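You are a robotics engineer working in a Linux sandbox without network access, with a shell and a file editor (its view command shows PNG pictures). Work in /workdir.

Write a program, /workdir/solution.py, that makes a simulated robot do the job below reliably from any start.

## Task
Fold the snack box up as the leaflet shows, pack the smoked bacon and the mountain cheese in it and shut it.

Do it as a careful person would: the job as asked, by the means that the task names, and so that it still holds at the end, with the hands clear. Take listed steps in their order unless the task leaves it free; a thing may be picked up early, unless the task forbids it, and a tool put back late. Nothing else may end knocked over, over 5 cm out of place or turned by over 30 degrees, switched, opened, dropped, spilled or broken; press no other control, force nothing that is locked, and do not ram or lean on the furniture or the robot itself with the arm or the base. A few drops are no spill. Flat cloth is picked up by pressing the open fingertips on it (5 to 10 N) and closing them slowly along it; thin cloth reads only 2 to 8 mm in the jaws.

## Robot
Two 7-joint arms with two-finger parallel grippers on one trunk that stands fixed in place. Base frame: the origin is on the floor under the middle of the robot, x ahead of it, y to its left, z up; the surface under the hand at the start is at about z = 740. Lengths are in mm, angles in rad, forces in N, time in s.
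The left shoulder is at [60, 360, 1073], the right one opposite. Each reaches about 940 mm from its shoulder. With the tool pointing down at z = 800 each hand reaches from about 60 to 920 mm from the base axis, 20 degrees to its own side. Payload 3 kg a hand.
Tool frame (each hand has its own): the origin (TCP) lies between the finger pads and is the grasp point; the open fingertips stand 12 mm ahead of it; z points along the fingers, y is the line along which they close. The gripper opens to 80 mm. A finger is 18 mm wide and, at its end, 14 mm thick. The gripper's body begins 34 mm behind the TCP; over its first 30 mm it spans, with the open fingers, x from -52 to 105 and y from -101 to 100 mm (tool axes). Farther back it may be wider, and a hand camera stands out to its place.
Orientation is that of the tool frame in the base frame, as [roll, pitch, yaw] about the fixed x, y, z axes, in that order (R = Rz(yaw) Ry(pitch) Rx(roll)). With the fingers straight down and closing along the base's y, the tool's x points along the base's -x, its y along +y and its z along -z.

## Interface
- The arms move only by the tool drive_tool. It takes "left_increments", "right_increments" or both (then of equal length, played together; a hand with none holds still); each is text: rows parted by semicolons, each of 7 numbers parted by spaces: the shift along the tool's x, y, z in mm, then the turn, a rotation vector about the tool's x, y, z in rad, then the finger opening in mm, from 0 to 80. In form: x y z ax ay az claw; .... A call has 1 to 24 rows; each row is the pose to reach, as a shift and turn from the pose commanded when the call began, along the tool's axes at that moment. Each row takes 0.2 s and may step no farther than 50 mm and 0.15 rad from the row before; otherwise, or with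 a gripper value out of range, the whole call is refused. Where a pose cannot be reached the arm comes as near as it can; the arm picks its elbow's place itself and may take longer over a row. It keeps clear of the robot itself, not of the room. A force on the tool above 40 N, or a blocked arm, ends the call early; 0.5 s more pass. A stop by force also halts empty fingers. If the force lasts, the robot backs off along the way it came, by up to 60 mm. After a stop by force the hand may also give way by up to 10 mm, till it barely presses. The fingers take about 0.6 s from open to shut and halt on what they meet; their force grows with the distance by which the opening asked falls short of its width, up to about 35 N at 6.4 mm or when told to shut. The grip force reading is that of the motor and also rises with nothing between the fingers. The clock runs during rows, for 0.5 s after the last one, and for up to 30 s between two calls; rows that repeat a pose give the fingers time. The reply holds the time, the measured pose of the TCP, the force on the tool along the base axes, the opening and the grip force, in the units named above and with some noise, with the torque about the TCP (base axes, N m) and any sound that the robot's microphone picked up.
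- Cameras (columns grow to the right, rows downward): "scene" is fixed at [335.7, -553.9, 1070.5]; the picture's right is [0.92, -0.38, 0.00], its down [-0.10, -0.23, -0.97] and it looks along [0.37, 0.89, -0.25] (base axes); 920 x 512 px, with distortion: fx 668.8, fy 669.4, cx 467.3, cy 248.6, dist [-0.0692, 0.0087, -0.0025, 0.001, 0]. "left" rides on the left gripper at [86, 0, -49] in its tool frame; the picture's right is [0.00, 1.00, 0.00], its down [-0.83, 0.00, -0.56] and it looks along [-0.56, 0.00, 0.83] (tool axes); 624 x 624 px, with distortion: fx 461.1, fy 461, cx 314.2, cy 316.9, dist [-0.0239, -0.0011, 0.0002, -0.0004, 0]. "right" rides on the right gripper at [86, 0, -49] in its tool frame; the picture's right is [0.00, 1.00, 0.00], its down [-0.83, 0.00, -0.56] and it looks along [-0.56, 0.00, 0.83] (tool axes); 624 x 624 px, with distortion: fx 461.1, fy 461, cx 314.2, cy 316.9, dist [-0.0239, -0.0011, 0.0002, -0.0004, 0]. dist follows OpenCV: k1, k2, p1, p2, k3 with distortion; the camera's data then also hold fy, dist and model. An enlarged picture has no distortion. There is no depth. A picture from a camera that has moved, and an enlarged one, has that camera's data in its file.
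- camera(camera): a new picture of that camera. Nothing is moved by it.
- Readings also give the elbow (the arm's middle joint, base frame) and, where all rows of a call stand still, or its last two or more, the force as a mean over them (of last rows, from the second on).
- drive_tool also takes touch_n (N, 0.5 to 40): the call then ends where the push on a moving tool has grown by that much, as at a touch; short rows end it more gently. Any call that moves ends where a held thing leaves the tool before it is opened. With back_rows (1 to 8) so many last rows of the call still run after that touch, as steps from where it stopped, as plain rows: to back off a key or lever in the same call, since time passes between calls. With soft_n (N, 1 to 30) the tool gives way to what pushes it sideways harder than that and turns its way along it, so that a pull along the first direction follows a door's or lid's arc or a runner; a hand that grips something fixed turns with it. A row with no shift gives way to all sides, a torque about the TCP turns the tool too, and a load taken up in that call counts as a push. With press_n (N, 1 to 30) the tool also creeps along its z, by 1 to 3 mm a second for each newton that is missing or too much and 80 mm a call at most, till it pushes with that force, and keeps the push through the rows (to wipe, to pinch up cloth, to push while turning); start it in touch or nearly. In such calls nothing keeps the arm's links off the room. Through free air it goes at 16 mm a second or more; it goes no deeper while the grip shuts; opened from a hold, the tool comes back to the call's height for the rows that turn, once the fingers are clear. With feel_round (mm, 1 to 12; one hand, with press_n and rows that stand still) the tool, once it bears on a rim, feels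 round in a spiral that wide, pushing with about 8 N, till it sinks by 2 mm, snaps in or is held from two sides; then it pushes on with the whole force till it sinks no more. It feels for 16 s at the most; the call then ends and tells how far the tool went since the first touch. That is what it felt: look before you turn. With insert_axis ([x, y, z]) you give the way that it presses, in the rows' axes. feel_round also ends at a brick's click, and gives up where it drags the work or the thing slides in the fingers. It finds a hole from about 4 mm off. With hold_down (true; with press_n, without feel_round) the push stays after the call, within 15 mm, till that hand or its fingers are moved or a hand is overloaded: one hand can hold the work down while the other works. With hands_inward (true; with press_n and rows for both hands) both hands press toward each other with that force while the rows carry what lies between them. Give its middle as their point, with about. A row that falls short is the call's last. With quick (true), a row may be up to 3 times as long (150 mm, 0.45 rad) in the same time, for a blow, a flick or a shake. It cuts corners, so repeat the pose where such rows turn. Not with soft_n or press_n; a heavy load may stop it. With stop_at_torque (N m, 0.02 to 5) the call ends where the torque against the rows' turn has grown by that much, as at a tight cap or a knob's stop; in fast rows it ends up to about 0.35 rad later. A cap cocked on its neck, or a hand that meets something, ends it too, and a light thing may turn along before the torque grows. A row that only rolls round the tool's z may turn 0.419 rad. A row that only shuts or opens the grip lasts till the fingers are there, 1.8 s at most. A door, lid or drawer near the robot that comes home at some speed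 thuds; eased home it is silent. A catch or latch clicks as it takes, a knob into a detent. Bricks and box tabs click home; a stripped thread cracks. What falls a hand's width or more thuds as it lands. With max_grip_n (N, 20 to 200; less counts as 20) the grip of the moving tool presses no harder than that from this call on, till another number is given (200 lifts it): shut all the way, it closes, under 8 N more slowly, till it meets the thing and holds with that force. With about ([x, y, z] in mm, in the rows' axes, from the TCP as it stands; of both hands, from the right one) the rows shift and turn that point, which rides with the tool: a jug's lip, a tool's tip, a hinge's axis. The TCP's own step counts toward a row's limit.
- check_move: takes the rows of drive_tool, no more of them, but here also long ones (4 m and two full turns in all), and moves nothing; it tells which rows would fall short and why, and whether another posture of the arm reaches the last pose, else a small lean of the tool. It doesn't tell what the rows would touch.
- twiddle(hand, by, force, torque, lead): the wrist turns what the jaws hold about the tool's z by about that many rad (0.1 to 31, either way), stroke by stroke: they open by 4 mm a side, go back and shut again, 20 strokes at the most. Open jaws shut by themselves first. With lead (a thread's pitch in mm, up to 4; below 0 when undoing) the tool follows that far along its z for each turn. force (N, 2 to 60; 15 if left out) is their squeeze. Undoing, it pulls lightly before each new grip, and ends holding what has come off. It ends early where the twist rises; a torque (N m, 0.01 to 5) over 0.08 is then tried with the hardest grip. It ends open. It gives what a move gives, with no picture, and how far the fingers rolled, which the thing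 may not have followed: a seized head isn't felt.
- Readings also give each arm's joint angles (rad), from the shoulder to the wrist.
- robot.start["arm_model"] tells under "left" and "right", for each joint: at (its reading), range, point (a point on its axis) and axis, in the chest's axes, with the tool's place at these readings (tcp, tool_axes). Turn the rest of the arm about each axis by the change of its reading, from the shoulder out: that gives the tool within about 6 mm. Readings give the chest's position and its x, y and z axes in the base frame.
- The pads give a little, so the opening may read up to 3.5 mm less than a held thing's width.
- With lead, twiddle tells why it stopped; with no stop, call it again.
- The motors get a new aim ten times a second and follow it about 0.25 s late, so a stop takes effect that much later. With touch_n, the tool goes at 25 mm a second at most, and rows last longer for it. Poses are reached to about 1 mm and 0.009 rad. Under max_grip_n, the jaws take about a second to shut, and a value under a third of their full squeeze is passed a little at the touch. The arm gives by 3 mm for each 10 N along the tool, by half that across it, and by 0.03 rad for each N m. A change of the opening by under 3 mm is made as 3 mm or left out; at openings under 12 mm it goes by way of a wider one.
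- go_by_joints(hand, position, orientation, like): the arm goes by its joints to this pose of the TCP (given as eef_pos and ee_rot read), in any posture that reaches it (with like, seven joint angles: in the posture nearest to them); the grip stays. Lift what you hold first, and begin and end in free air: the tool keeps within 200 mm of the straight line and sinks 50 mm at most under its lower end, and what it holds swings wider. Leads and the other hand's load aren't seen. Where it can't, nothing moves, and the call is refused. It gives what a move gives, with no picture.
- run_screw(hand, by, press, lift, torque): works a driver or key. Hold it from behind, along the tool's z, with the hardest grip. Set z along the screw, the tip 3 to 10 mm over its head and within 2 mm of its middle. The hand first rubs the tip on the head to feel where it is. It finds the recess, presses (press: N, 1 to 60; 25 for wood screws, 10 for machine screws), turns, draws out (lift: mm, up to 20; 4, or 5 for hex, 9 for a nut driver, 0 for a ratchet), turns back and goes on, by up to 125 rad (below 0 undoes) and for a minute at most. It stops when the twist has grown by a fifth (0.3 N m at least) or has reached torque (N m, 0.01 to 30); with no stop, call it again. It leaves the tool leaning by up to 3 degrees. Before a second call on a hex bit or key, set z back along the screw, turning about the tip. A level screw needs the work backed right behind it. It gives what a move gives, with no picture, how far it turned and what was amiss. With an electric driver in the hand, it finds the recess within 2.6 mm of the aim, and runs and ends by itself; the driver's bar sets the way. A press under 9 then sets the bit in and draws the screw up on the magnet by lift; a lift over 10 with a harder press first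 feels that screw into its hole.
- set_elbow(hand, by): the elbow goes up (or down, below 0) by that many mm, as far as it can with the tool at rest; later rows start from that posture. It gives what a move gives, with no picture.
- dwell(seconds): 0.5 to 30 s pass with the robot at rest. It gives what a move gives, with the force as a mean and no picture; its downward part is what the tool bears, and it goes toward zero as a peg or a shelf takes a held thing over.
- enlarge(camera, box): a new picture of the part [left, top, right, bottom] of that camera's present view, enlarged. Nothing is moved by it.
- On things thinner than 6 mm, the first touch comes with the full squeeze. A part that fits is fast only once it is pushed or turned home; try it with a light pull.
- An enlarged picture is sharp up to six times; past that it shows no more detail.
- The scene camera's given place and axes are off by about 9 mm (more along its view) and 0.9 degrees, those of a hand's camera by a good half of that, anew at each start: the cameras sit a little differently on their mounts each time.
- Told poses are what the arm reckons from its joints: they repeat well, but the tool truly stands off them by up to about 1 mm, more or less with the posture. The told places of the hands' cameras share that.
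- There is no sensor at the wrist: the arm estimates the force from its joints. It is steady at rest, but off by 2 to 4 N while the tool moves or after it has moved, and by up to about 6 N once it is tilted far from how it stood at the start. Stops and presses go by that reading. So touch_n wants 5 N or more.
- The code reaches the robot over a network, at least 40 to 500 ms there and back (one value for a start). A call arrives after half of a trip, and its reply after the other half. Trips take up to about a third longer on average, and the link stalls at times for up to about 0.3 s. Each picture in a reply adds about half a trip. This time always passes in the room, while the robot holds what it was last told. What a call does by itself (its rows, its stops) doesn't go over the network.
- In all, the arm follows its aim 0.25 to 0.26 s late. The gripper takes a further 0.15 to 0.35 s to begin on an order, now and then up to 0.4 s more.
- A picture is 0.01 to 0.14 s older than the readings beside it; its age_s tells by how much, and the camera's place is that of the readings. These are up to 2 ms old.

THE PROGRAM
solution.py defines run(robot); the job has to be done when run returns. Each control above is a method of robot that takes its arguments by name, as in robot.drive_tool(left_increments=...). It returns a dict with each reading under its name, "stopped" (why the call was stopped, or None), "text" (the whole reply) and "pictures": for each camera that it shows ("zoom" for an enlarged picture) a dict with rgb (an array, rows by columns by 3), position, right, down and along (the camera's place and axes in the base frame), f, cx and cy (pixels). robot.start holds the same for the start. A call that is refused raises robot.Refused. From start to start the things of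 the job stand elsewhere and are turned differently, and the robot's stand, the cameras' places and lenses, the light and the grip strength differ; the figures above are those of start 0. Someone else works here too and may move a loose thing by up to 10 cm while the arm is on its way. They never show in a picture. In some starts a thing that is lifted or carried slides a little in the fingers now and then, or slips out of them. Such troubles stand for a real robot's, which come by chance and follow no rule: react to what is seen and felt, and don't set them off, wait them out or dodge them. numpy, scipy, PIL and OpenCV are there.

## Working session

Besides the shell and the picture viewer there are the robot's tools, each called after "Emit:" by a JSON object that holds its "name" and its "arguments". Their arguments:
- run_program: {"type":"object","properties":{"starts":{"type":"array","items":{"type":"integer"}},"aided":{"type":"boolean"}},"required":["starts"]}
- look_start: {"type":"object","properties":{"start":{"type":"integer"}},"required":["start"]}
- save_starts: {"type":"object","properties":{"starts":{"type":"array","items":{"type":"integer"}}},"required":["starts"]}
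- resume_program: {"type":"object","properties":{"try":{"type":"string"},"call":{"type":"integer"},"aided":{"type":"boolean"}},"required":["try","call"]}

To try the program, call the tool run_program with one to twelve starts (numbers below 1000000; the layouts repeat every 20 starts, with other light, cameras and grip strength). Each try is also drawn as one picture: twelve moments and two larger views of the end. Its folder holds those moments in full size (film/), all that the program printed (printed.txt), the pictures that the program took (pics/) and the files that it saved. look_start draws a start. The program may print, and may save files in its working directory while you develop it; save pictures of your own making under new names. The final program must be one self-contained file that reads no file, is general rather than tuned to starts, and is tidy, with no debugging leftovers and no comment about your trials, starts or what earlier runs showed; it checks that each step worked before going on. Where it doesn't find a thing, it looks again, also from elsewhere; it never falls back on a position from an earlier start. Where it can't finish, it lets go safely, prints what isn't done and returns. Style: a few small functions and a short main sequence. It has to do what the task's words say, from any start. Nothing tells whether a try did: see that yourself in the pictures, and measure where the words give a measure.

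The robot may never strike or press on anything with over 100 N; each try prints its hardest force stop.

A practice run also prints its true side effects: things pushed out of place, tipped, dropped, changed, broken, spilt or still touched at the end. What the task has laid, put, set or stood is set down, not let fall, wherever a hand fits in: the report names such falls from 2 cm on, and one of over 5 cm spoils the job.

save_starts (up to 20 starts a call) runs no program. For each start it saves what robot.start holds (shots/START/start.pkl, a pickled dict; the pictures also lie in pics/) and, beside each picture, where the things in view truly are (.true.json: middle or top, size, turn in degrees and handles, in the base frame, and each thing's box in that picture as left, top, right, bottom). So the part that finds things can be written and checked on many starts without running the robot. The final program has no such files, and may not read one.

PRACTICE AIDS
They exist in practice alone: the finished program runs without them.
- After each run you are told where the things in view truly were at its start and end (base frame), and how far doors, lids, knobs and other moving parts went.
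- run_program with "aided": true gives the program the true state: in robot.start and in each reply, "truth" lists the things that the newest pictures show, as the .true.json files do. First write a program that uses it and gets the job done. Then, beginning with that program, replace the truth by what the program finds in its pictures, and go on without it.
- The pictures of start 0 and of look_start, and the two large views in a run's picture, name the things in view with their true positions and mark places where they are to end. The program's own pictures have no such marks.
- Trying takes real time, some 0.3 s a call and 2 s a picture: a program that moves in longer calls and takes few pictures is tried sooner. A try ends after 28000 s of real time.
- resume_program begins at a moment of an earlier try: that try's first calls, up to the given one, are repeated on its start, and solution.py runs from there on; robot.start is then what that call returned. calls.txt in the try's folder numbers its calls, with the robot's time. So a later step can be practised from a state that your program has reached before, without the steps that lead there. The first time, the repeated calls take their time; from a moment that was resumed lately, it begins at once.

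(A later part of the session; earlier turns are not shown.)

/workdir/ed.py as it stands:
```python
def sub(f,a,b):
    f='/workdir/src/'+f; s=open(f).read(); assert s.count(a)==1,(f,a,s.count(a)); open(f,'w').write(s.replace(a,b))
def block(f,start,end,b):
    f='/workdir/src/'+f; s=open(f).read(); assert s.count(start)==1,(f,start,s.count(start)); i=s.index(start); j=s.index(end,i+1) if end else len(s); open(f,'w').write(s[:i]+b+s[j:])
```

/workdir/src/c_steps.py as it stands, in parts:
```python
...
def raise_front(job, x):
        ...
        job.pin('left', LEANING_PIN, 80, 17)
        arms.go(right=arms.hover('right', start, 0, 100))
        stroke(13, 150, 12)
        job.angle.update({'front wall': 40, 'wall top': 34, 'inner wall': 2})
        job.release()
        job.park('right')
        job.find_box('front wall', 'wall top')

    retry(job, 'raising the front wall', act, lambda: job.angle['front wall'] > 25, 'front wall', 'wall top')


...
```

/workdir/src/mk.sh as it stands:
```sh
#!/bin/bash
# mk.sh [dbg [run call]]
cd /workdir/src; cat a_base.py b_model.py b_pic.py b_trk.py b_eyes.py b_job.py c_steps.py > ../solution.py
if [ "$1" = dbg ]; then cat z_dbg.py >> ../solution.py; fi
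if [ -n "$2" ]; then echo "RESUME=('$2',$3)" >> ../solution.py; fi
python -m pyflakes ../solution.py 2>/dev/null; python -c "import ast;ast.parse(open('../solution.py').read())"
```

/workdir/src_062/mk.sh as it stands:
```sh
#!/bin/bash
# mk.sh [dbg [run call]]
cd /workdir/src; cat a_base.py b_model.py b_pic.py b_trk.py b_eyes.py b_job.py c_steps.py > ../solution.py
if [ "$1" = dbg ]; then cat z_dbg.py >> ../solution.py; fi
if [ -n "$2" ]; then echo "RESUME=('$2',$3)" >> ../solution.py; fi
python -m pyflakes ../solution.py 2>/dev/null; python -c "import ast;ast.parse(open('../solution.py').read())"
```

```bash
cd /workdir && cat src/a_base.py src/b_model.py
```

```text
"""Fold the snack box from its flat blank, pack the bacon and the cheese in it and shut it.

Box frame: origin on the table under the middle of the base, v toward the lid, u across it
(away from the robot once the box is squared up), z up.  Lengths are in mm, angles in degrees.
"""
import re
from itertools import product

import cv2
import numpy as np
from scipy.optimize import least_squares
from scipy.spatial.transform import Rotation

TABLE = 740.0
HANDS = ('left', 'right')
SHOULDER = {'left': (60, 360, TABLE), 'right': (60, -360, TABLE)}
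UP = np.array([0., 0., 1.])


class Snag(Exception):
    """A move was stopped or did not have its effect; the step may be tried again."""


class GiveUp(Exception):
    """The job cannot be finished."""


# ---------------------------------------------------------------- geometry

def vec(*values):
    return np.array(values, float)


def cos(a):
    return np.cos(np.radians(a))


def sin(a):
    return np.sin(np.radians(a))


def unit(v):
    return np.asarray(v, float) / np.linalg.norm(v)


def turn(axis, angle):
    return Rotation.from_rotvec(unit(axis) * np.radians(angle)).as_matrix()


def pose(p, R=np.eye(3)):
    T = np.eye(4)
    T[:3, :3], T[:3, 3] = R, p
    return T


def flat_pose(x, y, yaw):
    return pose((x, y, TABLE), turn(UP, yaw))


def yaw_of(T):
    return np.degrees(np.arctan2(T[1, 0], T[0, 0]))


def at(T, points):
    return np.asarray(points, float) @ T[:3, :3].T + T[:3, 3]


def shifted(T, d):
    return pose(T[:3, 3] + d, T[:3, :3])


def twist(T0, T1):
    return Rotation.from_matrix(T0[:3, :3].T @ T1[:3, :3]).as_rotvec()


def between(T0, T1, s):
    R = T0[:3, :3] @ Rotation.from_rotvec(twist(T0, T1) * s).as_matrix()
    return pose(T0[:3, 3] * (1 - s) + T1[:3, 3] * s, R)


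inv = np.linalg.inv


def facing(camera, lean=0, toward=0):
    """Fingers down, the camera's side at one bearing, the wrist leaning toward another."""
    x = vec(cos(camera), sin(camera), 0)
    return turn((-sin(toward), cos(toward), 0), lean) @ np.c_[x, np.cross(-UP, x), -UP]


def rolled(lean):
    """Fingers closing along v, the wrist leaning toward the lid (below 0: away from it)."""
    return facing(180, lean, 90)


def fingertips(R, opening=0):
    """The outer corners of the fingertips, from the TCP."""
    half = opening / 2 + 14
    return vec(*[(x, y, 12) for x in (-9, 9) for y in (-half, half)]) @ R.T


def tips_at(p, R, opening=0):
    """The pose with the tips centred over p and their lowest corner at its height."""
    c = fingertips(R, opening)
    return pose(vec(*p) - (*c[:, :2].mean(0), c[:, 2].min()), R)


def corner_at(p, R, push, opening=0):
    """The pose with the low fingertip corner that leads along the level direction push at p."""
    c = fingertips(R, opening)
    weight = np.exp(c @ (push[0], push[1], -0.6))
    return pose(vec(*p) - weight @ c / weight.sum(), R)


def against(T, points, p, normal, depth):
    """T moved along a face's normal until points (from the TCP) reach depth past p."""
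    return shifted(T, -normal * (depth + ((T[:3, 3] + points - p) @ normal).min()))


# ---------------------------------------------------------------- arms

class Arms:
    """Drives the hands along ways of poses, given in a frame that follows the box."""

    def __init__(self, robot):
        self.robot, self.reply, self.heard = robot, robot.start, ''
        self.frame, self.edge = flat_pose(0, 0, 0), None
        self.aim = {h: self.measured(h) for h in HANDS}
        self.opening = {h: float(np.clip(self.width(h), 0, 80)) for h in HANDS}

    def measured(self, hand):
        R = Rotation.from_euler('xyz', self.reply[hand + '_ee_rot']).as_matrix()
        return pose(self.reply[hand + '_eef_pos'], R)

    def width(self, hand):
        return self.reply[hand + '_grip_width']

    def force(self, hand):
        return self.frame[:3, :3].T @ self.reply[hand + '_contact_force']

    def now(self, hand):
        return inv(self.frame) @ self.aim[hand]

    def tip_height(self, hand):
        T = self.measured(hand)
        return T[2, 3] + fingertips(T[:3, :3], self.width(hand))[:, 2].min() - TABLE

    def rows(self, hand, way, step):
        """A way holds poses, (pose, opening) pairs and None for a pause."""
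        T, w, rows = self.now(hand), self.opening[hand], []
        for item in way or [None]:
            T1, w1 = item if isinstance(item, tuple) else (item, w)
            T1 = T if T1 is None else T1
            n = max(np.linalg.norm(T1[:3, 3] - T[:3, 3]) / step, np.linalg.norm(twist(T, T1)) / 0.14)
            n = max(1, int(np.ceil(n - 1e-3)))
            rows += [(between(T, T1, k / n), w + (w1 - w) * k / n) for k in range(1, n + 1)]
            T, w = T1, w1
        return rows

    def text(self, hand, rows):
        steps = [(inv(self.now(hand)) @ T, w) for T, w in rows]
        return '; '.join(' '.join('%.4f' % v for v in (*D[:3, 3], *twist(np.eye(4), D), w))
                         for D, w in steps)

    def go(self, step=40, **args):
        """Follow the ways given as left and right, by at most step mm a row."""
        ways = {h: self.rows(h, args.pop(h), step) for h in HANDS if h in args}
        for _ in range(12):
            rows = {h: self.rows(h, way, 45) for h, way in ways.items()}
            n = min(24, max(map(len, rows.values())))
            done = self.drive({h: (r + r[-1:] * n)[:n] for h, r in rows.items()}, n, args)
            ways = {h: r[done:] for h, r in rows.items()}
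            if not any(ways.values()):
                return
        raise Snag('a pose is out of reach')

    def drive(self, rows, n, args):
        """One call; returns how many rows it ran.  A stop, or a row that falls well short, is a snag."""
        self.reply = self.robot.drive_tool(**{h + '_increments': self.text(h, r) for h, r in rows.items()}, **args)
        text, stopped = self.reply['text'], self.reply['stopped']
        self.heard += text.partition('heard:')[2].partition('\n')[0]
        short = re.findall(r'row (\d+): [^\n]*?short by (\S+) mm and (\S+) rad', text)
        done = min([n] + [int(row) for row, _, _ in short])
        for hand in HANDS:
            if hand in rows:
                T, self.opening[hand] = rows[hand][done - 1]
                self.aim[hand] = self.frame @ T
            if stopped or hand + ' hand out of reach' in text:
                self.aim[hand] = self.measured(hand)
        if stopped or any(float(mm) > 12 or float(rad) > 0.15 for _, mm, rad in short):
            raise Snag(stopped or 'a pose is out of reach')
        return done

    def attempt(self, **args):
        """A move that may end early without harm."""
        try:
            self.go(**args)
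        except Snag:
            pass

    def wait(self, seconds):
        self.reply = self.robot.dwell(seconds=seconds)

    def level(self, T, opening, height):
        """T raised, if need be, until the fingertips are at that height."""
        lowest = T[2, 3] + fingertips(T[:3, :3], opening)[:, 2].min()
        return shifted(T, UP * max(0, height - lowest))

    def rise(self, hand, height=80):
        return [self.level(self.now(hand), self.opening[hand], height), None]

    def hover(self, hand, T, opening, height=80):
        """The way up, across and to a halt above T."""
        return self.rise(hand, min(height, 80)) + [(self.level(T, opening, height), opening), None, None]

    def hop(self, hand, T, opening, height=80):
        """The way over everything to T, slowing down as it lands."""
        drop = self.level(T, opening, height)[2, 3] - T[2, 3]
        landing = [shifted(T, UP * z) for z in (70, 50, 32, 18, 8, 3, 0) if z < drop]
        return self.hover(hand, T, opening, height) + landing

    def hold(self, hand, T, opening, force):
        """Pin the card under T with the fingertips."""
        # A pressing arm gives outward, so it is drawn toward its shoulder as much.
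        down = unit(at(inv(self.frame), SHOULDER[hand]) - (*T[:2, 3], 0)) * 0.35 - UP
        self.go(**{hand: self.hop(hand, shifted(T, UP * 7), opening)})
        free = self.force(hand)[2]
        self.go(**{hand: [shifted(T, UP), shifted(T, down * 5)]}, step=1.6)
        push = self.force(hand)[2] - free
        if not (1 < self.tip_height(hand) < 7 and push > 4):
            raise Snag('the %s hand did not land on flat card' % hand)
        self.go(**{hand: [shifted(T, down * np.clip(5 * force / push, 4, 0.56 * force))]}, step=1.6)

    def catch_edge(self, hand, place, inward, push):
        """Press a fingertip that skims the table against the card's edge, hard enough to lift it
        by friction.  place(squeeze, z) gives the poses; returns the two values that do it."""
        self.go(**{hand: self.hop(hand, place(-6, 10), 0)})
        self.go(**{hand: [place(-6, 4), None]}, step=3)
        sag, free = self.tip_height(hand) - 4, self.force(hand)
        self.go(**{hand: [place(-6, -1.7 - sag), None]}, step=0.5)
        floor = self.tip_height(hand)
        if floor > 2.2:
            raise Snag('the %s finger did not land on the table' % hand)
        beyond_table = (self.frame @ place(-6, 0))[0, 3] < self.edge - 16
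        z = -4 if beyond_table else floor + 0.3 - sag
        self.go(**{hand: [place(-6, z), None, place(7, z)]}, step=1.7)
        squeeze = np.clip(7 * push / max((free - self.force(hand)) @ inward, 1), 6, 13)
        z -= np.clip((self.tip_height(hand) - z - sag) * squeeze / 7, -1, 4)
        self.go(**{hand: [place(squeeze, z)]}, step=1.7)
        return squeeze, z

    def straighten(self, hand):
        """Undo a flipped wrist, and swing the elbow back above the arm, out of the other arm's way."""
        joints = self.reply[hand + '_joint angles']
        reach = self.aim[hand][:3, 3] - SHOULDER[hand]
        aside = unit(np.cross(UP, reach)) @ (self.reply[hand + '_elbow'] - vec(*SHOULDER[hand]))
        if joints[5] < 0 or abs(joints[4]) > 1.9:
            self.attempt(**{hand: self.rise(hand, 260)})
            self.reply = self.robot.go_by_joints(
                hand=hand, position=[450, 1.1 * SHOULDER[hand][1], TABLE + 300], orientation=[np.pi, 0, np.pi],
                like=[0, 0, 0, 2.3, 0, 0.9, 0])
        elif abs(aside) > 70:
            self.reply = self.robot.set_elbow(hand=hand, by=300)
        self.aim[hand] = self.measured(hand)


# ---------------------------------------------------------------- the box

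def mirrored(points):
    return [(-u, v) for u, v in points]


def whole(points):
    return points + mirrored(points)[::-1]


SIDE = [(91.5, -94), (139, -94), (139, 94), (91.5, 94)]
FRONT_EAR = [(94, -93.1), (94, -153), (127, -153), (137, -134), (137, -93.1)]
BACK_EAR = [(137, 93.1), (137, 129), (126, 149), (93.5, 149), (93.5, 93.1)]
WING = [(87, 151.5), (93, 153), (102, 158), (110, 167), (118, 180), (126, 195), (126, 305.5), (87, 321)]
INNER = [(88, -151.5), (85, -198), (68, -198), (66, -201), (33, -201), (31, -198)]

# name: parent, a point of the hinge, the way the panel leads from it, outline (all on the flat blank)
PANELS = {
    'base': (None, (0, 0), (0, 1), whole([(91.5, -96.5), (91.5, 96.5)])),
    'far side': ('base', (91.5, 0), (1, 0), SIDE),
    'near side': ('base', (-91.5, 0), (-1, 0), mirrored(SIDE)),
    'far front ear': ('far side', (0, -93.1), (0, -1), FRONT_EAR),
    'near front ear': ('near side', (0, -93.1), (0, -1), mirrored(FRONT_EAR)),
    'far back ear': ('far side', (0, 93.1), (0, 1), BACK_EAR),
    'near back ear': ('near side', (0, 93.1), (0, 1), mirrored(BACK_EAR)),
    'front wall': ('base', (0, -96.5), (0, -1), whole([(92, -96.5), (92, -144.6)])),
    'wall top': ('front wall', (0, -144.6), (0, -1), whole([(90, -144.6), (90, -151.5)])),
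    'inner wall': ('wall top', (0, -151.5), (0, -1), whole(INNER)),
    'back wall': ('base', (0, 96.5), (0, 1), whole([(91, 96.5), (91, 144.5)])),
    'lid': ('back wall', (0, 144.5), (0, 1), whole([(87, 144.5), (87, 327.5)])),
    'far wing': ('lid', (87, 0), (1, 0), WING),
    'near wing': ('lid', (-87, 0), (-1, 0), mirrored(WING)),
    'flap': ('lid', (0, 327.5), (0, 1), whole([(81, 327.5), (70, 367.5)])),
}
# the angles of front wall, wall top and inner wall as they curl up together
CURL = vec((0, 0, 0), (8, 10, 9), (19, 19, 14), (27, 43, 12), (36, 53, 12), (50, 57, 11), (70, 55, 10), (92, 50, 9),
           (87, 57, 10), (87, 88, 25), (90, 90, 50), (90, 90, 90))
BLANK = vec((-139, -201, 0), (139, -201, 0), (139, 367, 0), (-139, 367, 0))
LENS, SIGHT = vec(86, 0, -49), vec(-0.56, 0, 0.83)
FINGER_ROW = 495    # a hand camera sees its own fingers below this row
LEFT_BACK = facing(270, 35, 90)
RIGHT_BACK = facing(90, 35, 270)
LEFT_REST = tips_at((0, 420, 130), rolled(10))
RIGHT_REST = tips_at((0, -260, 130), rolled(0))
ABOVE_FRONT = pose((-40, -73, 170), rolled(0))
BACK_PIN = tips_at((0, 132, 3), facing(180, 6, 0), 80)
BASE_PIN = shifted(BACK_PIN, (0, -17, 0))
LEANING_PIN = tips_at((0, 125, 3), LEFT_BACK, 80)
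FRONT_PIN = tips_at((0, -128, 3), facing(180, 6, 0), 80)


def panel_poses(angle):
    """Where each panel has gone from its place on the flat blank."""
    poses = {}
    for name, (parent, point, lead, _) in PANELS.items():
        R, pivot = turn((lead[1], -lead[0], 0), angle[name]), vec(*point, 1.5)
        poses[name] = poses.get(parent, np.eye(4)) @ pose(pivot - R @ pivot, R)
    return poses


def outline(name, z=1.5):
    return np.c_[PANELS[name][3], np.full(len(PANELS[name][3]), z)]
```

```bash
cd /workdir && cat src/b_pic.py src/b_trk.py
```

```text
# ---------------------------------------------------------------- pictures

class Picture:
    """One camera picture.  Its warmth, log(red / blue), tells card and wood from the grey top."""

    def __init__(self, hand, data, mounts):
        self.hand, self.data, self.mounts = hand, data, mounts
        self.log = np.log(cv2.GaussianBlur(data['rgb'].astype(np.float32), (0, 0), 0.9) + 8)
        self.warmth = self.log[..., 0] - self.log[..., 2]
        self.warmest = cv2.dilate(self.warmth, np.ones((3, 3)))
        layers = [c - cv2.GaussianBlur(c, (0, 0), 5) for c in (1.5 * self.warmth, self.log[..., 1])]
        self.slopes = np.dstack([cv2.Sobel(c, -1, *d, scale=1 / 8) for c in layers for d in ((1, 0), (0, 1))])

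    def camera(self):
        """The camera's pose, corrected by how it truly sits on its mount."""
        d, m = self.data, self.mounts[self.hand]
        told = pose(d['position'], np.c_[d['right'], d['down'], d['along']])
        return told @ pose(m[:3], Rotation.from_rotvec(np.radians(m[3:])).as_matrix())

    def project(self, points):
        d, p = self.data, at(inv(self.camera()), points)
        x, y = np.clip(np.moveaxis(p[..., :2] / np.maximum(p[..., 2:], 1), -1, 0), -2, 2)
        k1, k2, p1, p2, _ = d['dist']
        r = np.minimum(x * x + y * y, 2)
        gain = 1 + k1 * r + k2 * r * r
        return np.stack([d['cx'] + d['f'] * (x * gain + 2 * p1 * x * y + p2 * (r + 2 * x * x)),
                         d['cy'] + d['fy'] * (y * gain + 2 * p2 * x * y + p1 * (r + 2 * y * y))], -1)

    def contrast(self, pixels, normals, reach):
        """How sharply the picture changes along each normal, from -reach to reach pixels,
        where the colour of card lies ahead."""
        if not len(pixels):
            return np.zeros((0, 2 * reach + 1))
        line = pixels[:, None] + np.arange(-reach, reach + 1)[:, None] * normals[:, None]
        slopes = sample(self.slopes, line, 0).reshape(len(pixels), -1, 2, 2)
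        by_card = sample(self.warmest, line + 3 * normals[:, None], 0) > 0.25
        return np.linalg.norm(np.einsum('nscd,nd->nsc', slopes, normals), axis=2) * by_card


def sample(image, pixels, outside=np.nan):
    return cv2.remap(image, pixels.astype(np.float32), None, cv2.INTER_LINEAR, borderValue=[outside] * 4)


def grid(xs, ys):
    return np.stack(np.broadcast_arrays(xs[:, None], ys, TABLE), -1)


def table_edge(pictures):
    """The x of the table's front edge, which lies a rim's width before the grey top begins."""
    xs, votes = np.arange(220., 620), 0
    for picture in pictures:
        warmth = sample(picture.warmth, picture.project(grid(xs, np.arange(-400., 600, 4))))
        votes = votes + ((warmth[:-16] > 0.3) & (warmth[8:-8] < 0.2) & (warmth[16:] < 0.2)).sum(1)
    return xs[np.convolve(votes, np.ones(7), 'same').argmax()] + 4 - 17


def block(x0, x1, half_width, z0, z1):
    return vec(*[(x, y, z) for x in (x0, x1) for y in (-half_width, half_width) for z in (z0, z1)])


def locate(pictures, likely, parts, guess, reach, turns, cell, edge=0):
    """Search about a guess for a thing made of convex parts.  likely(picture) runs from -1 to 1
    for each pixel.  Returns the pose and a score that is 2 if all inside fits and nothing around."""
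    half = int(max(np.abs(part[:, :2]).max() for part in parts) * 1.5 / cell) + 6
    cells = np.arange(-half - reach // cell, half + reach // cell + 1) * cell
    points = grid(guess[0, 3] + cells, guess[1, 3] + cells)
    views = [sample(likely(p)[:FINGER_ROW], p.project(points)) for p in pictures]
    evidence = np.nansum(views, 0) / np.maximum(np.isfinite(views).sum(0), 1) * (points[..., 0] > edge)
    eye, best = pictures[0].camera()[:3, 3], (guess, -9)
    for yaw in turns:
        T, inside = guess @ pose((0, 0, 0), turn(UP, yaw)), np.zeros((2 * half + 1,) * 2, np.float32)
        for part in parts:
            rays = at(T, part) - eye
            shadow = eye + rays * (TABLE - eye[2]) / rays[:, 2:] - guess[:3, 3]
            cv2.fillConvexPoly(inside, cv2.convexHull(np.int32(8 * (shadow[:, 1::-1] / cell + half))), 1, shift=3)
        around = cv2.dilate(inside, cv2.getStructuringElement(cv2.MORPH_ELLIPSE, (11, 11))) - inside
        score = cv2.filter2D(evidence, -1, inside / inside.sum() - around / around.sum())[half:-half, half:-half]
        i, j = np.unravel_index(score.argmax(), score.shape)
        if score[i, j] > best[1]:
            best = shifted(T, (cells[i + half], cells[j + half], 0)), score[i, j]
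    return best


def warm(picture):
    return np.clip((picture.warmth - 0.22) / 0.12, -1, 1)


def tinted(tint):
    """Green against red and blue is high on the cheese, low on the bacon and near 0 on all else."""
    return lambda picture: np.clip((picture.log @ np.float32((-1, 2, -1)) / tint - 1) * 3, -1, 1)


# ---------------------------------------------------------------- following the box by its edges

NAMES = list(PANELS)


def blank_map():
    """The number of the panel at each half millimetre of the flat blank, or -1."""
    numbers = np.full((1200, 600), -1, np.int16)
    for k, name in enumerate(NAMES):
        cv2.fillPoly(numbers, [np.int32(2 * (outline(name)[:, :2] + (150, 220)))], k)
    return numbers


def panel_at(points, numbers=blank_map()):
    column, row = np.int32(np.clip(2 * (points[:, :2] + (150, 220)), 0, (599, 1199))).T
    return numbers[row, column]


def edge_points():
    """Points along both faces' edges: panel, the panel that hinges there, place, way out of the panel."""
    rows = []
    for k, name in enumerate(NAMES):
        corners = outline(name)
        for a, b in zip(corners, np.roll(corners, -1, 0)):
            n = int(np.linalg.norm(b - a) / 4)
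            for s in (np.arange(n) + 0.5) / max(n, 1):
                p, out = a + s * (b - a), np.cross(unit(b - a), UP)
                inner, outer = panel_at(vec(p - out, p + out))
                out, beside = (out, outer) if inner == k else (-out, inner)
                hinge = max(k, beside) if beside >= 0 else 0
                rows += [(k, hinge, *p[:2], z, *out) for z in ((0,) if hinge else (0, 3))]
    rows = np.array(rows)
    return rows[:, 0].astype(int), rows[:, 1].astype(int), rows[:, 2:5], rows[:, 5:]


OWNER, HINGE, SPOT, OUT = edge_points()


def carried_by(name):
    """The numbers of a panel and of all that hang on it."""
    return [NAMES.index(name)] + [k for child in NAMES if PANELS[child][0] == name for k in carried_by(child)]


def placed(frame, angle, chosen):
    """Where the chosen edge points are, and how their panels are turned."""
    T = (frame @ np.array(list(panel_poses(angle).values())))[OWNER[chosen]]
    return np.einsum('nij,nj->ni', T[:, :3, :3], SPOT[chosen]) + T[:, :3, 3], T[:, :3, :3]


def seen_edges(picture, frame, angle, panels=range(len(NAMES))):
    """The edge points in sight: their numbers, pixels, inward normals in the picture and weights."""
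    bent = vec(90, *[angle[name] for name in NAMES[1:]])[HINGE] > 50
    chosen = np.flatnonzero(np.isin(OWNER, panels) & bent)
    points, R = placed(frame, angle, chosen)
    eye = picture.camera()[:3, 3]
    sight = np.einsum('nij,ni->nj', R, eye - points)
    face, rim = sight[:, 2] * (SPOT[chosen, 2] - 1.5) > 0, (sight * OUT[chosen]).sum(1) > 0
    pixels = picture.project(points)
    along, inward = (picture.project(points + np.einsum('nij,nj->ni', R, step)) - pixels
                     for step in (np.cross(UP, OUT[chosen]), UP * (1.5 - SPOT[chosen]) - 2 * OUT[chosen]))
    length = np.linalg.norm(along, axis=1) + 1e-9
    seen = (face | rim) & (pixels > 6).all(1) & (pixels < (618, FINGER_ROW)).all(1)
    for k, T in enumerate(panel_poses(angle).values()):
        a, b = at(inv(frame @ T), eye) - 1.5 * UP, at(inv(frame @ T), points) - 1.5 * UP
        crossing = a + (b - a) * (a[2] / (a[2] - b[:, 2] + 1e-9))[:, None]
        seen &= (OWNER[chosen] == k) | (a[2] * b[:, 2] > 0) | (panel_at(crossing) != k)
    weights = np.where(face & rim, 0.3, 1) * np.minimum(length, 1)
    normals = along[:, ::-1] * (1, -1) / length[:, None]
    normals[(normals * inward).sum(1) < 0] *= -1
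    return chosen[seen], pixels[seen], normals[seen], weights[seen]


def likeness(contrast):
    return contrast ** 2 / (contrast ** 2 + 0.04 ** 2)


def nudged(frame, x, y, yaw, about=(0, 0, 0)):
    R = turn(UP, yaw)
    return frame @ pose(vec(x, y, 0) + about - R @ about, R)


def search_pose(picture, frame, angle, panels, span):
    """The frame, within span mm, that lays the most edge points on edges of the picture."""
    chosen, pixels, normals, weights = seen_edges(picture, frame, angle, panels)
    if len(chosen) < 15:
        return frame
    middle = at(inv(frame), placed(frame, angle, chosen)[0].mean(0))
    shift = [((picture.project(placed(nudged(frame, *d, middle), angle, chosen)[0]) - pixels) * normals).sum(1)
             for d in np.diag((1, 1, 0.4))]
    steps = np.arange(-span, span + 0.1, span / 12)
    moves = np.stack(np.meshgrid(steps, steps, steps), -1).reshape(-1, 3)
    fit = cv2.dilate(likeness(picture.contrast(pixels, normals, 90)), np.ones((1, 3)))
    hits = fit[np.arange(len(fit)), np.clip(np.rint(moves @ shift).astype(int) + 90, 0, 180)]
    best = moves[np.argmax(hits @ weights - 0.5 * np.linalg.norm(moves, axis=1))]
    return nudged(frame, *best * (1, 1, 0.4), middle)


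def search_angles(picture, frame, angle, names):
    """The angles of one hinge, or of two in a row, at which the edges that they carry fit best.
    An edge of the picture that the rest of the box accounts for speaks for no angle."""
    tries, reach = (range(-24, 112, 2), 1) if len(names) == 1 else (range(0, 97, 4), 5)
    expected, loose = [angle[name] for name in names], carried_by(names[0])
    free = np.ones(picture.warmth.shape, np.uint8)
    _, pixels, normals, _ = seen_edges(picture, frame, {**angle, names[0]: 0}, np.setdiff1d(OWNER, loose))
    for pixel, along in zip(pixels, normals[:, ::-1] * (3, -3)):
        cv2.line(free, np.int32(pixel - along), np.int32(pixel + along), 0, 2 * reach + 1)

    def score(values):
        _, pixels, normals, weights = seen_edges(picture, frame, {**angle, **dict(zip(names, values))}, loose)
        fit = likeness(picture.contrast(pixels, normals, reach).max(1)) - 0.4 - reach / 50
        fit = np.where(free[tuple(np.int32(pixels).T[::-1])], fit, np.minimum(fit, 0))
        return fit @ weights - min(np.abs(vec(*values) - expected).sum() / 10, 2)

    return dict(zip(names, max([expected, *product(tries, repeat=len(names))], key=score)))


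def matches(picture, frame, angle, reach):
    """Pairs each edge point in sight with the sharpest change of the picture near it."""
    chosen, pixels, normals, weights = seen_edges(picture, frame, angle)
    contrast = picture.contrast(pixels, normals, reach + 1)
    inner, before, after = contrast[:, 1:-1], contrast[:, :-2], contrast[:, 2:]
    offsets = np.arange(-reach, reach + 1)
    peaks = likeness(inner) * (inner >= np.maximum(before, after)) * np.exp(-0.5 * (offsets / reach) ** 2)
    best = np.arange(len(chosen)), peaks.argmax(1)
    bow = np.maximum(2 * inner[best] - before[best] - after[best], 1e-6)
    offset = offsets[best[1]] + np.clip((after[best] - before[best]) / (2 * bow), -0.5, 0.5)
    return chosen, pixels + offset[:, None] * normals, normals, weights * peaks[best]


def misfit(picture, frame, angle, pairs):
    chosen, pixels, normals, weights = pairs
    miss = ((picture.project(placed(frame, angle, chosen)[0]) - pixels) * normals).sum(1)
    return np.sqrt(weights) * miss / np.sqrt(1 + np.abs(miss))


def share_found(picture, frame, angle):
    """The share of the edges in sight that the picture shows, in the direction where it is least."""
    _, _, normals, found = matches(picture, frame, angle, 2)
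    expected = (normals.T * seen_edges(picture, frame, angle)[3]) @ normals + 4 * np.eye(2)
    return np.linalg.eigvals(inv(expected) @ ((normals.T * found) @ normals + 2.6 * np.eye(2))).real.min()


def track(picture, frame, angle, names=(), span=12):
    """The box's frame and hinge angles in a picture, and the share of its edges that are found.
    The hinges in names may stand at any angle; all else is near where it was."""
    loose = carried_by(names[0]) if names else []
    frame = search_pose(picture, frame, angle, [k for k in range(len(NAMES)) if k not in loose], span)
    angle = {**angle, **(search_angles(picture, frame, angle, names) if names else {})}
    bent = [name for name in {*names, *(PANELS[name][0] for name in names)} if abs(angle[name]) > 4]
    leeway = vec(4, 4, 1.5, *[3] * len(bent))

    def state(x):
        return nudged(frame, *x[:3]), {**angle, **{name: angle[name] + d for name, d in zip(bent, x[3:])}}

    x = leeway * 0
    for reach in (6, 4, 3, 2):
        pairs = matches(picture, *state(x), reach)
        x = least_squares(lambda x: np.r_[misfit(picture, *state(x), pairs), 2 * x / leeway], x,
                          x_scale=leeway, max_nfev=6).x
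    return (*state(x), share_found(picture, *state(x)))


def fit_mounts(pictures, frame):
    """Corrects both cameras' mounts from pictures of the flat blank; returns the blank's frame."""
    flat, x = dict.fromkeys(NAMES, 0), np.zeros(15)
    pairs = [matches(p, track(p, frame, flat, span=24)[0], flat, 16) for p in pictures]

    def misfits(x):
        for picture in pictures:
            picture.mounts.update(zip(HANDS, x[3:].reshape(2, 6)))
        return np.concatenate([misfit(p, nudged(frame, *x[:3]), flat, found) for p, found in zip(pictures, pairs)]
                              + [x[3:] / np.tile((3, 3, 3, 0.5, 0.5, 0.5), 2)])

    for reach in (12, 8, 5, 3, 2, 2):
        x = least_squares(misfits, x, max_nfev=12).x
        misfits(x)
        pairs = [matches(p, nudged(frame, *x[:3]), flat, reach) for p in pictures]
    return nudged(frame, *x[:3])
```

```bash
cd /workdir && cat src/b_eyes.py src/b_job.py
```

```text
# ---------------------------------------------------------------- what is where

FOOD = {'bacon': (57.5, 25, -0.17), 'cheese': (52.5, 26, 0.32)}    # half length, half width, tint
BOARD = block(-75, 75, 95, 0, 8)
STEEP = facing(180, 15, 0)


class Senses:
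    """Keeps the box's frame (in arms.frame), its hinge angles and the board's pose up to date."""

    def __init__(self, robot):
        self.robot, self.arms = robot, Arms(robot)
        self.mounts = dict.fromkeys(HANDS, np.zeros(6))
        self.angle = dict.fromkeys(PANELS, 0.)
        self.board = self.board_side = self.last = None

    def picture(self, hand):
        self.last = Picture(hand, self.robot.camera(camera=hand)['pictures'][hand], self.mounts)
        return self.last

    def view(self, hand, R, target, distance):
        """A picture of a point of the table, from no nearer to the trunk than the arm likes."""
        arms = self.arms
        T = arms.frame @ pose(vec(*target[:2], 0) - R @ (LENS + distance * SIGHT), R)
        T[0, 3] = max(T[0, 3], 380)
        arms.attempt(**{hand: arms.hover(hand, inv(arms.frame) @ T, 80)})
        return self.picture(hand)

    def survey(self):
        """Find the table's edge, the blank and the board, and learn how the cameras sit."""
        arms, pictures = self.arms, []
        for x, y in ((400, 40), (560, 40), (480, 200), (480, -120)):
            arms.attempt(left=[(pose((x, y + 210, 340), STEEP), 80), None],
                         right=[(pose((x, y - 210, 340), STEEP), 80), None])
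            pictures += [self.picture(hand) for hand in HANDS]
            arms.edge = table_edge(pictures)
            blank, fit = locate(pictures, warm, [outline(name) for name in PANELS], flat_pose(x, y, 0), 400,
                                range(-90, 91, 3), 5, arms.edge + 22)
            if len(pictures) > 2 and fit > 0.8 and self.find_board(pictures):
                break
        else:
            raise Snag('the blank and the board are not both in sight')
        arms.frame = self.calibrate(blank)
        arms.edge = table_edge(pictures)
        self.find_board(pictures)

    def find_board(self, pictures):
        pictures = [picture for picture in pictures if picture.hand == 'right']
        cheese, _ = locate(pictures, tinted(FOOD['cheese'][2]), [block(-50, 50, 25, 8, 27)],
                           flat_pose(600, -100, 0), 400, range(0, 180, 15), 5, self.arms.edge + 22)
        self.board, fit = locate(pictures, warm, [BOARD], cheese, 120, range(0, 180, 3), 3, self.arms.edge + 22)
        self.board_side = at(self.board, BOARD)[:, 1].max()
        return fit > 1

    def calibrate(self, blank):
        """Both cameras look at the blank from several sides."""
        views = (('right', facing(180, 15, 270), -40, 360), ('right', facing(130, 20, 270), -80, 280),
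                 ('right', facing(250, 15, 270), -80, 280), ('left', STEEP, -40, 360),
                 ('left', facing(110), 100, 300), ('left', STEEP, 240, 320), ('left', LEFT_BACK, 160, 280))
        pictures, arms = [], self.arms
        for hand, R, v, distance in views:
            aside = 'left' if hand == 'right' else 'right'
            arms.attempt(**{aside: [pose((500, 480 if aside == 'left' else -300, 300), STEEP)]})
            pictures.append(self.view(hand, R, at(blank, (0, v, 0)), distance))
        frame = fit_mounts(pictures, blank)
        if np.median([track(picture, frame, self.angle)[2] for picture in pictures]) < 0.6:
            raise Snag('the blank is not where it was seen')
        return frame

    def look(self, hand, *names):
        """Follow a small move of the box, and measure the named hinges."""
        frame, angle, share = track(self.picture(hand), self.arms.frame, self.angle, names)
        if share < 0.4:
            raise Snag('the box is not where it was')
        self.arms.frame, self.angle = frame, angle

    def find_box(self, *names):
        """Look for the box from high up, wherever it has got to, and measure the named hinges."""
        parts = [at(T, outline(name)) for name, T in panel_poses(self.angle).items()]
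        middle = np.clip(outline(names[-1] if names else 'base')[:, 1].mean(), 50, 135)
        for v, distance in ((middle, 240 + 1.2 * max(self.headroom(), middle + 50)), (160, 500), (-60, 500)):
            picture = self.view('left', STEEP, (0, v), distance)
            guess, _ = locate([picture], warm, parts, self.arms.frame, 150, range(-45, 46, 3), 4, self.arms.edge + 22)
            frame, angle, share = max((track(picture, start, self.angle, names, 20) for start in (self.arms.frame, guess)),
                                      key=lambda found: found[2])
            if share > 0.47:
                self.arms.frame, self.angle = frame, angle
                return
        raise GiveUp('finding the box')

    def headroom(self):
        """A height at which the fingertips pass over all of the box."""
        return max(100, 35 + max(at(T, outline(name))[:, 2].max() for name, T in panel_poses(self.angle).items()))

    def support(self, T):
        """The height of what lies under a pose: the box's floor, the board or the table."""
        for frame, size, height in ((self.arms.frame, (90, 90), 3), (self.board, (75, 95), 8)):
            if (np.abs(at(inv(frame), T[:3, 3])[:2]) < size).all():
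                return height
        return 0

    def see_food(self, name, guess):
        """The pose of a pack's underside in the last picture, if it is near the guess.  A pack is
        known by its two coloured ends, on either side of the label."""
        length, width, tint = FOOD[name]
        T = flat_pose(*(self.arms.frame @ guess)[:2, 3], 0)
        for reach, turns, cell in ((200, range(0, 180, 6), 3), (15, range(-6, 7, 2), 1.5)):
            z = self.support(T)
            ends = [block(a, b, width, z, z + 19) for a, b in ((-length, -31), (31, length))]
            T, fit = locate([self.last], tinted(tint), ends, T, reach, turns, cell, self.arms.edge)
        return inv(self.arms.frame) @ shifted(T, UP * z) if fit > 0.7 else None

    def find_food(self, name):
        """Look for a pack on the board, then in the box and round about."""
        board = inv(self.arms.frame) @ self.board
        for guess, distance in ((board, 300), (np.eye(4), 300), (shifted(board, (60, -80, 0)), 420),
                                (shifted(board, (-60, 80, 0)), 420)):
            self.view('right', STEEP, guess[:3, 3], distance)
            food = self.see_food(name, guess)
            if food is not None:
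                return food
        raise GiveUp('finding the ' + name)


class Job(Senses):
    """Adds the moves that all steps share, and knows which hand pins the box."""

    holder = pinned = None

    def expect(self, name, bent_to):
        """A crease springs back by about half."""
        self.angle[name] = np.interp(bent_to, (0, 55, 120, 156), (0, 18, 62, 86))

    def is_at(self, goal, v, slack):
        """Whether the box's middle line, at v, is that near to where it should be."""
        off = inv(goal) @ self.arms.frame
        return np.abs(at(off, (0, v, 0)) - (0, v, 0)).max() < slack and abs(yaw_of(off)) < slack * 0.35

    def release(self):
        self.arms.attempt(**{h: self.arms.rise(h, 100) for h in HANDS}, step=20)
        self.holder = None

    def park(self, hand):
        arms, rest = self.arms, LEFT_REST if hand == 'left' else RIGHT_REST
        height = self.headroom()
        way = arms.hover(hand, rest, arms.opening[hand], height)[2:]
        if np.abs(way[0][0] - arms.now(hand)).max() > 10:
            arms.attempt(**{hand: arms.rise(hand, height) + way})
        arms.straighten(hand)

    def pin(self, hand, T, opening, force=15):
        """Hold the box down with one hand, unless it does so already."""
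        if self.holder == (hand, force) and np.abs(self.pinned - at(self.arms.frame @ T, LENS)).max() < 8:
            return
        self.release()
        self.park('left' if hand == 'right' else 'right')
        self.arms.straighten(hand)
        self.arms.hold(hand, T, opening, force)
        self.holder, self.pinned = (hand, force), at(self.arms.frame @ T, LENS)

    def stand_back(self):
        """Set down or let go of whatever is between the fingers, and take both hands away."""
        arms = self.arms
        for hand in sorted(HANDS, key=lambda hand: hand in (self.holder or ())):
            width = arms.width(hand)
            if arms.opening[hand] == 0 and width > 40:
                arms.attempt(**{hand: [shifted(arms.now(hand), UP * (5 - arms.tip_height(hand)))]}, step=5, touch_n=8)
            if 1.5 < width < 60:
                arms.attempt(**{hand: [(None, min(width + 24, 66)), None, None]})
            arms.attempt(**{hand: arms.rise(hand, 100)}, step=15)
        self.holder = None
        for hand in HANDS:
            self.park(hand)
```

```bash
cd /workdir && cp -r src src_075 && python - <<'E'
from ed import *
sub('c_steps.py',"job.angle['front wall'] > 25,","job.angle['front wall'] > 21,")
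E
src/mk.sh; wc solution.py; python -m pyflakes solution.py; grep -n "truth\|open(\|pickle\|RESUME" solution.py
```

```text
 1299  7725 58748 solution.py
python3.13: No module named pyflakes
```

```bash
cd /workdir && python - <<'E'
import ast,re,collections
src=open('solution.py').read()
t=ast.parse(src)
names=collections.Counter(re.findall(r'[A-Za-z_]\w*',src))
for n in ast.walk(t):
    if isinstance(n,(ast.FunctionDef,ast.ClassDef)) and names[n.name]<2: print('unused def',n.name)
    if isinstance(n,ast.Name) and isinstance(n.ctx,ast.Store) and names[n.id]<2: print('unused',n.id)
    if isinstance(n,ast.FunctionDef):
        used={x.id for x in ast.walk(n) if isinstance(x,ast.Name) and isinstance(x.ctx,ast.Load)}
        for a in n.args.args:
            if a.arg not in used and a.arg!='self': print('unused arg',n.name,a.arg)
        for x in ast.walk(n):
            if isinstance(x,ast.Name) and isinstance(x.ctx,ast.Store) and x.id not in used and x.id!='_': print('unused local',n.name,x.id)
print(max(len(l) for l in src.splitlines()))
E
```

```text
unused def run
124
```

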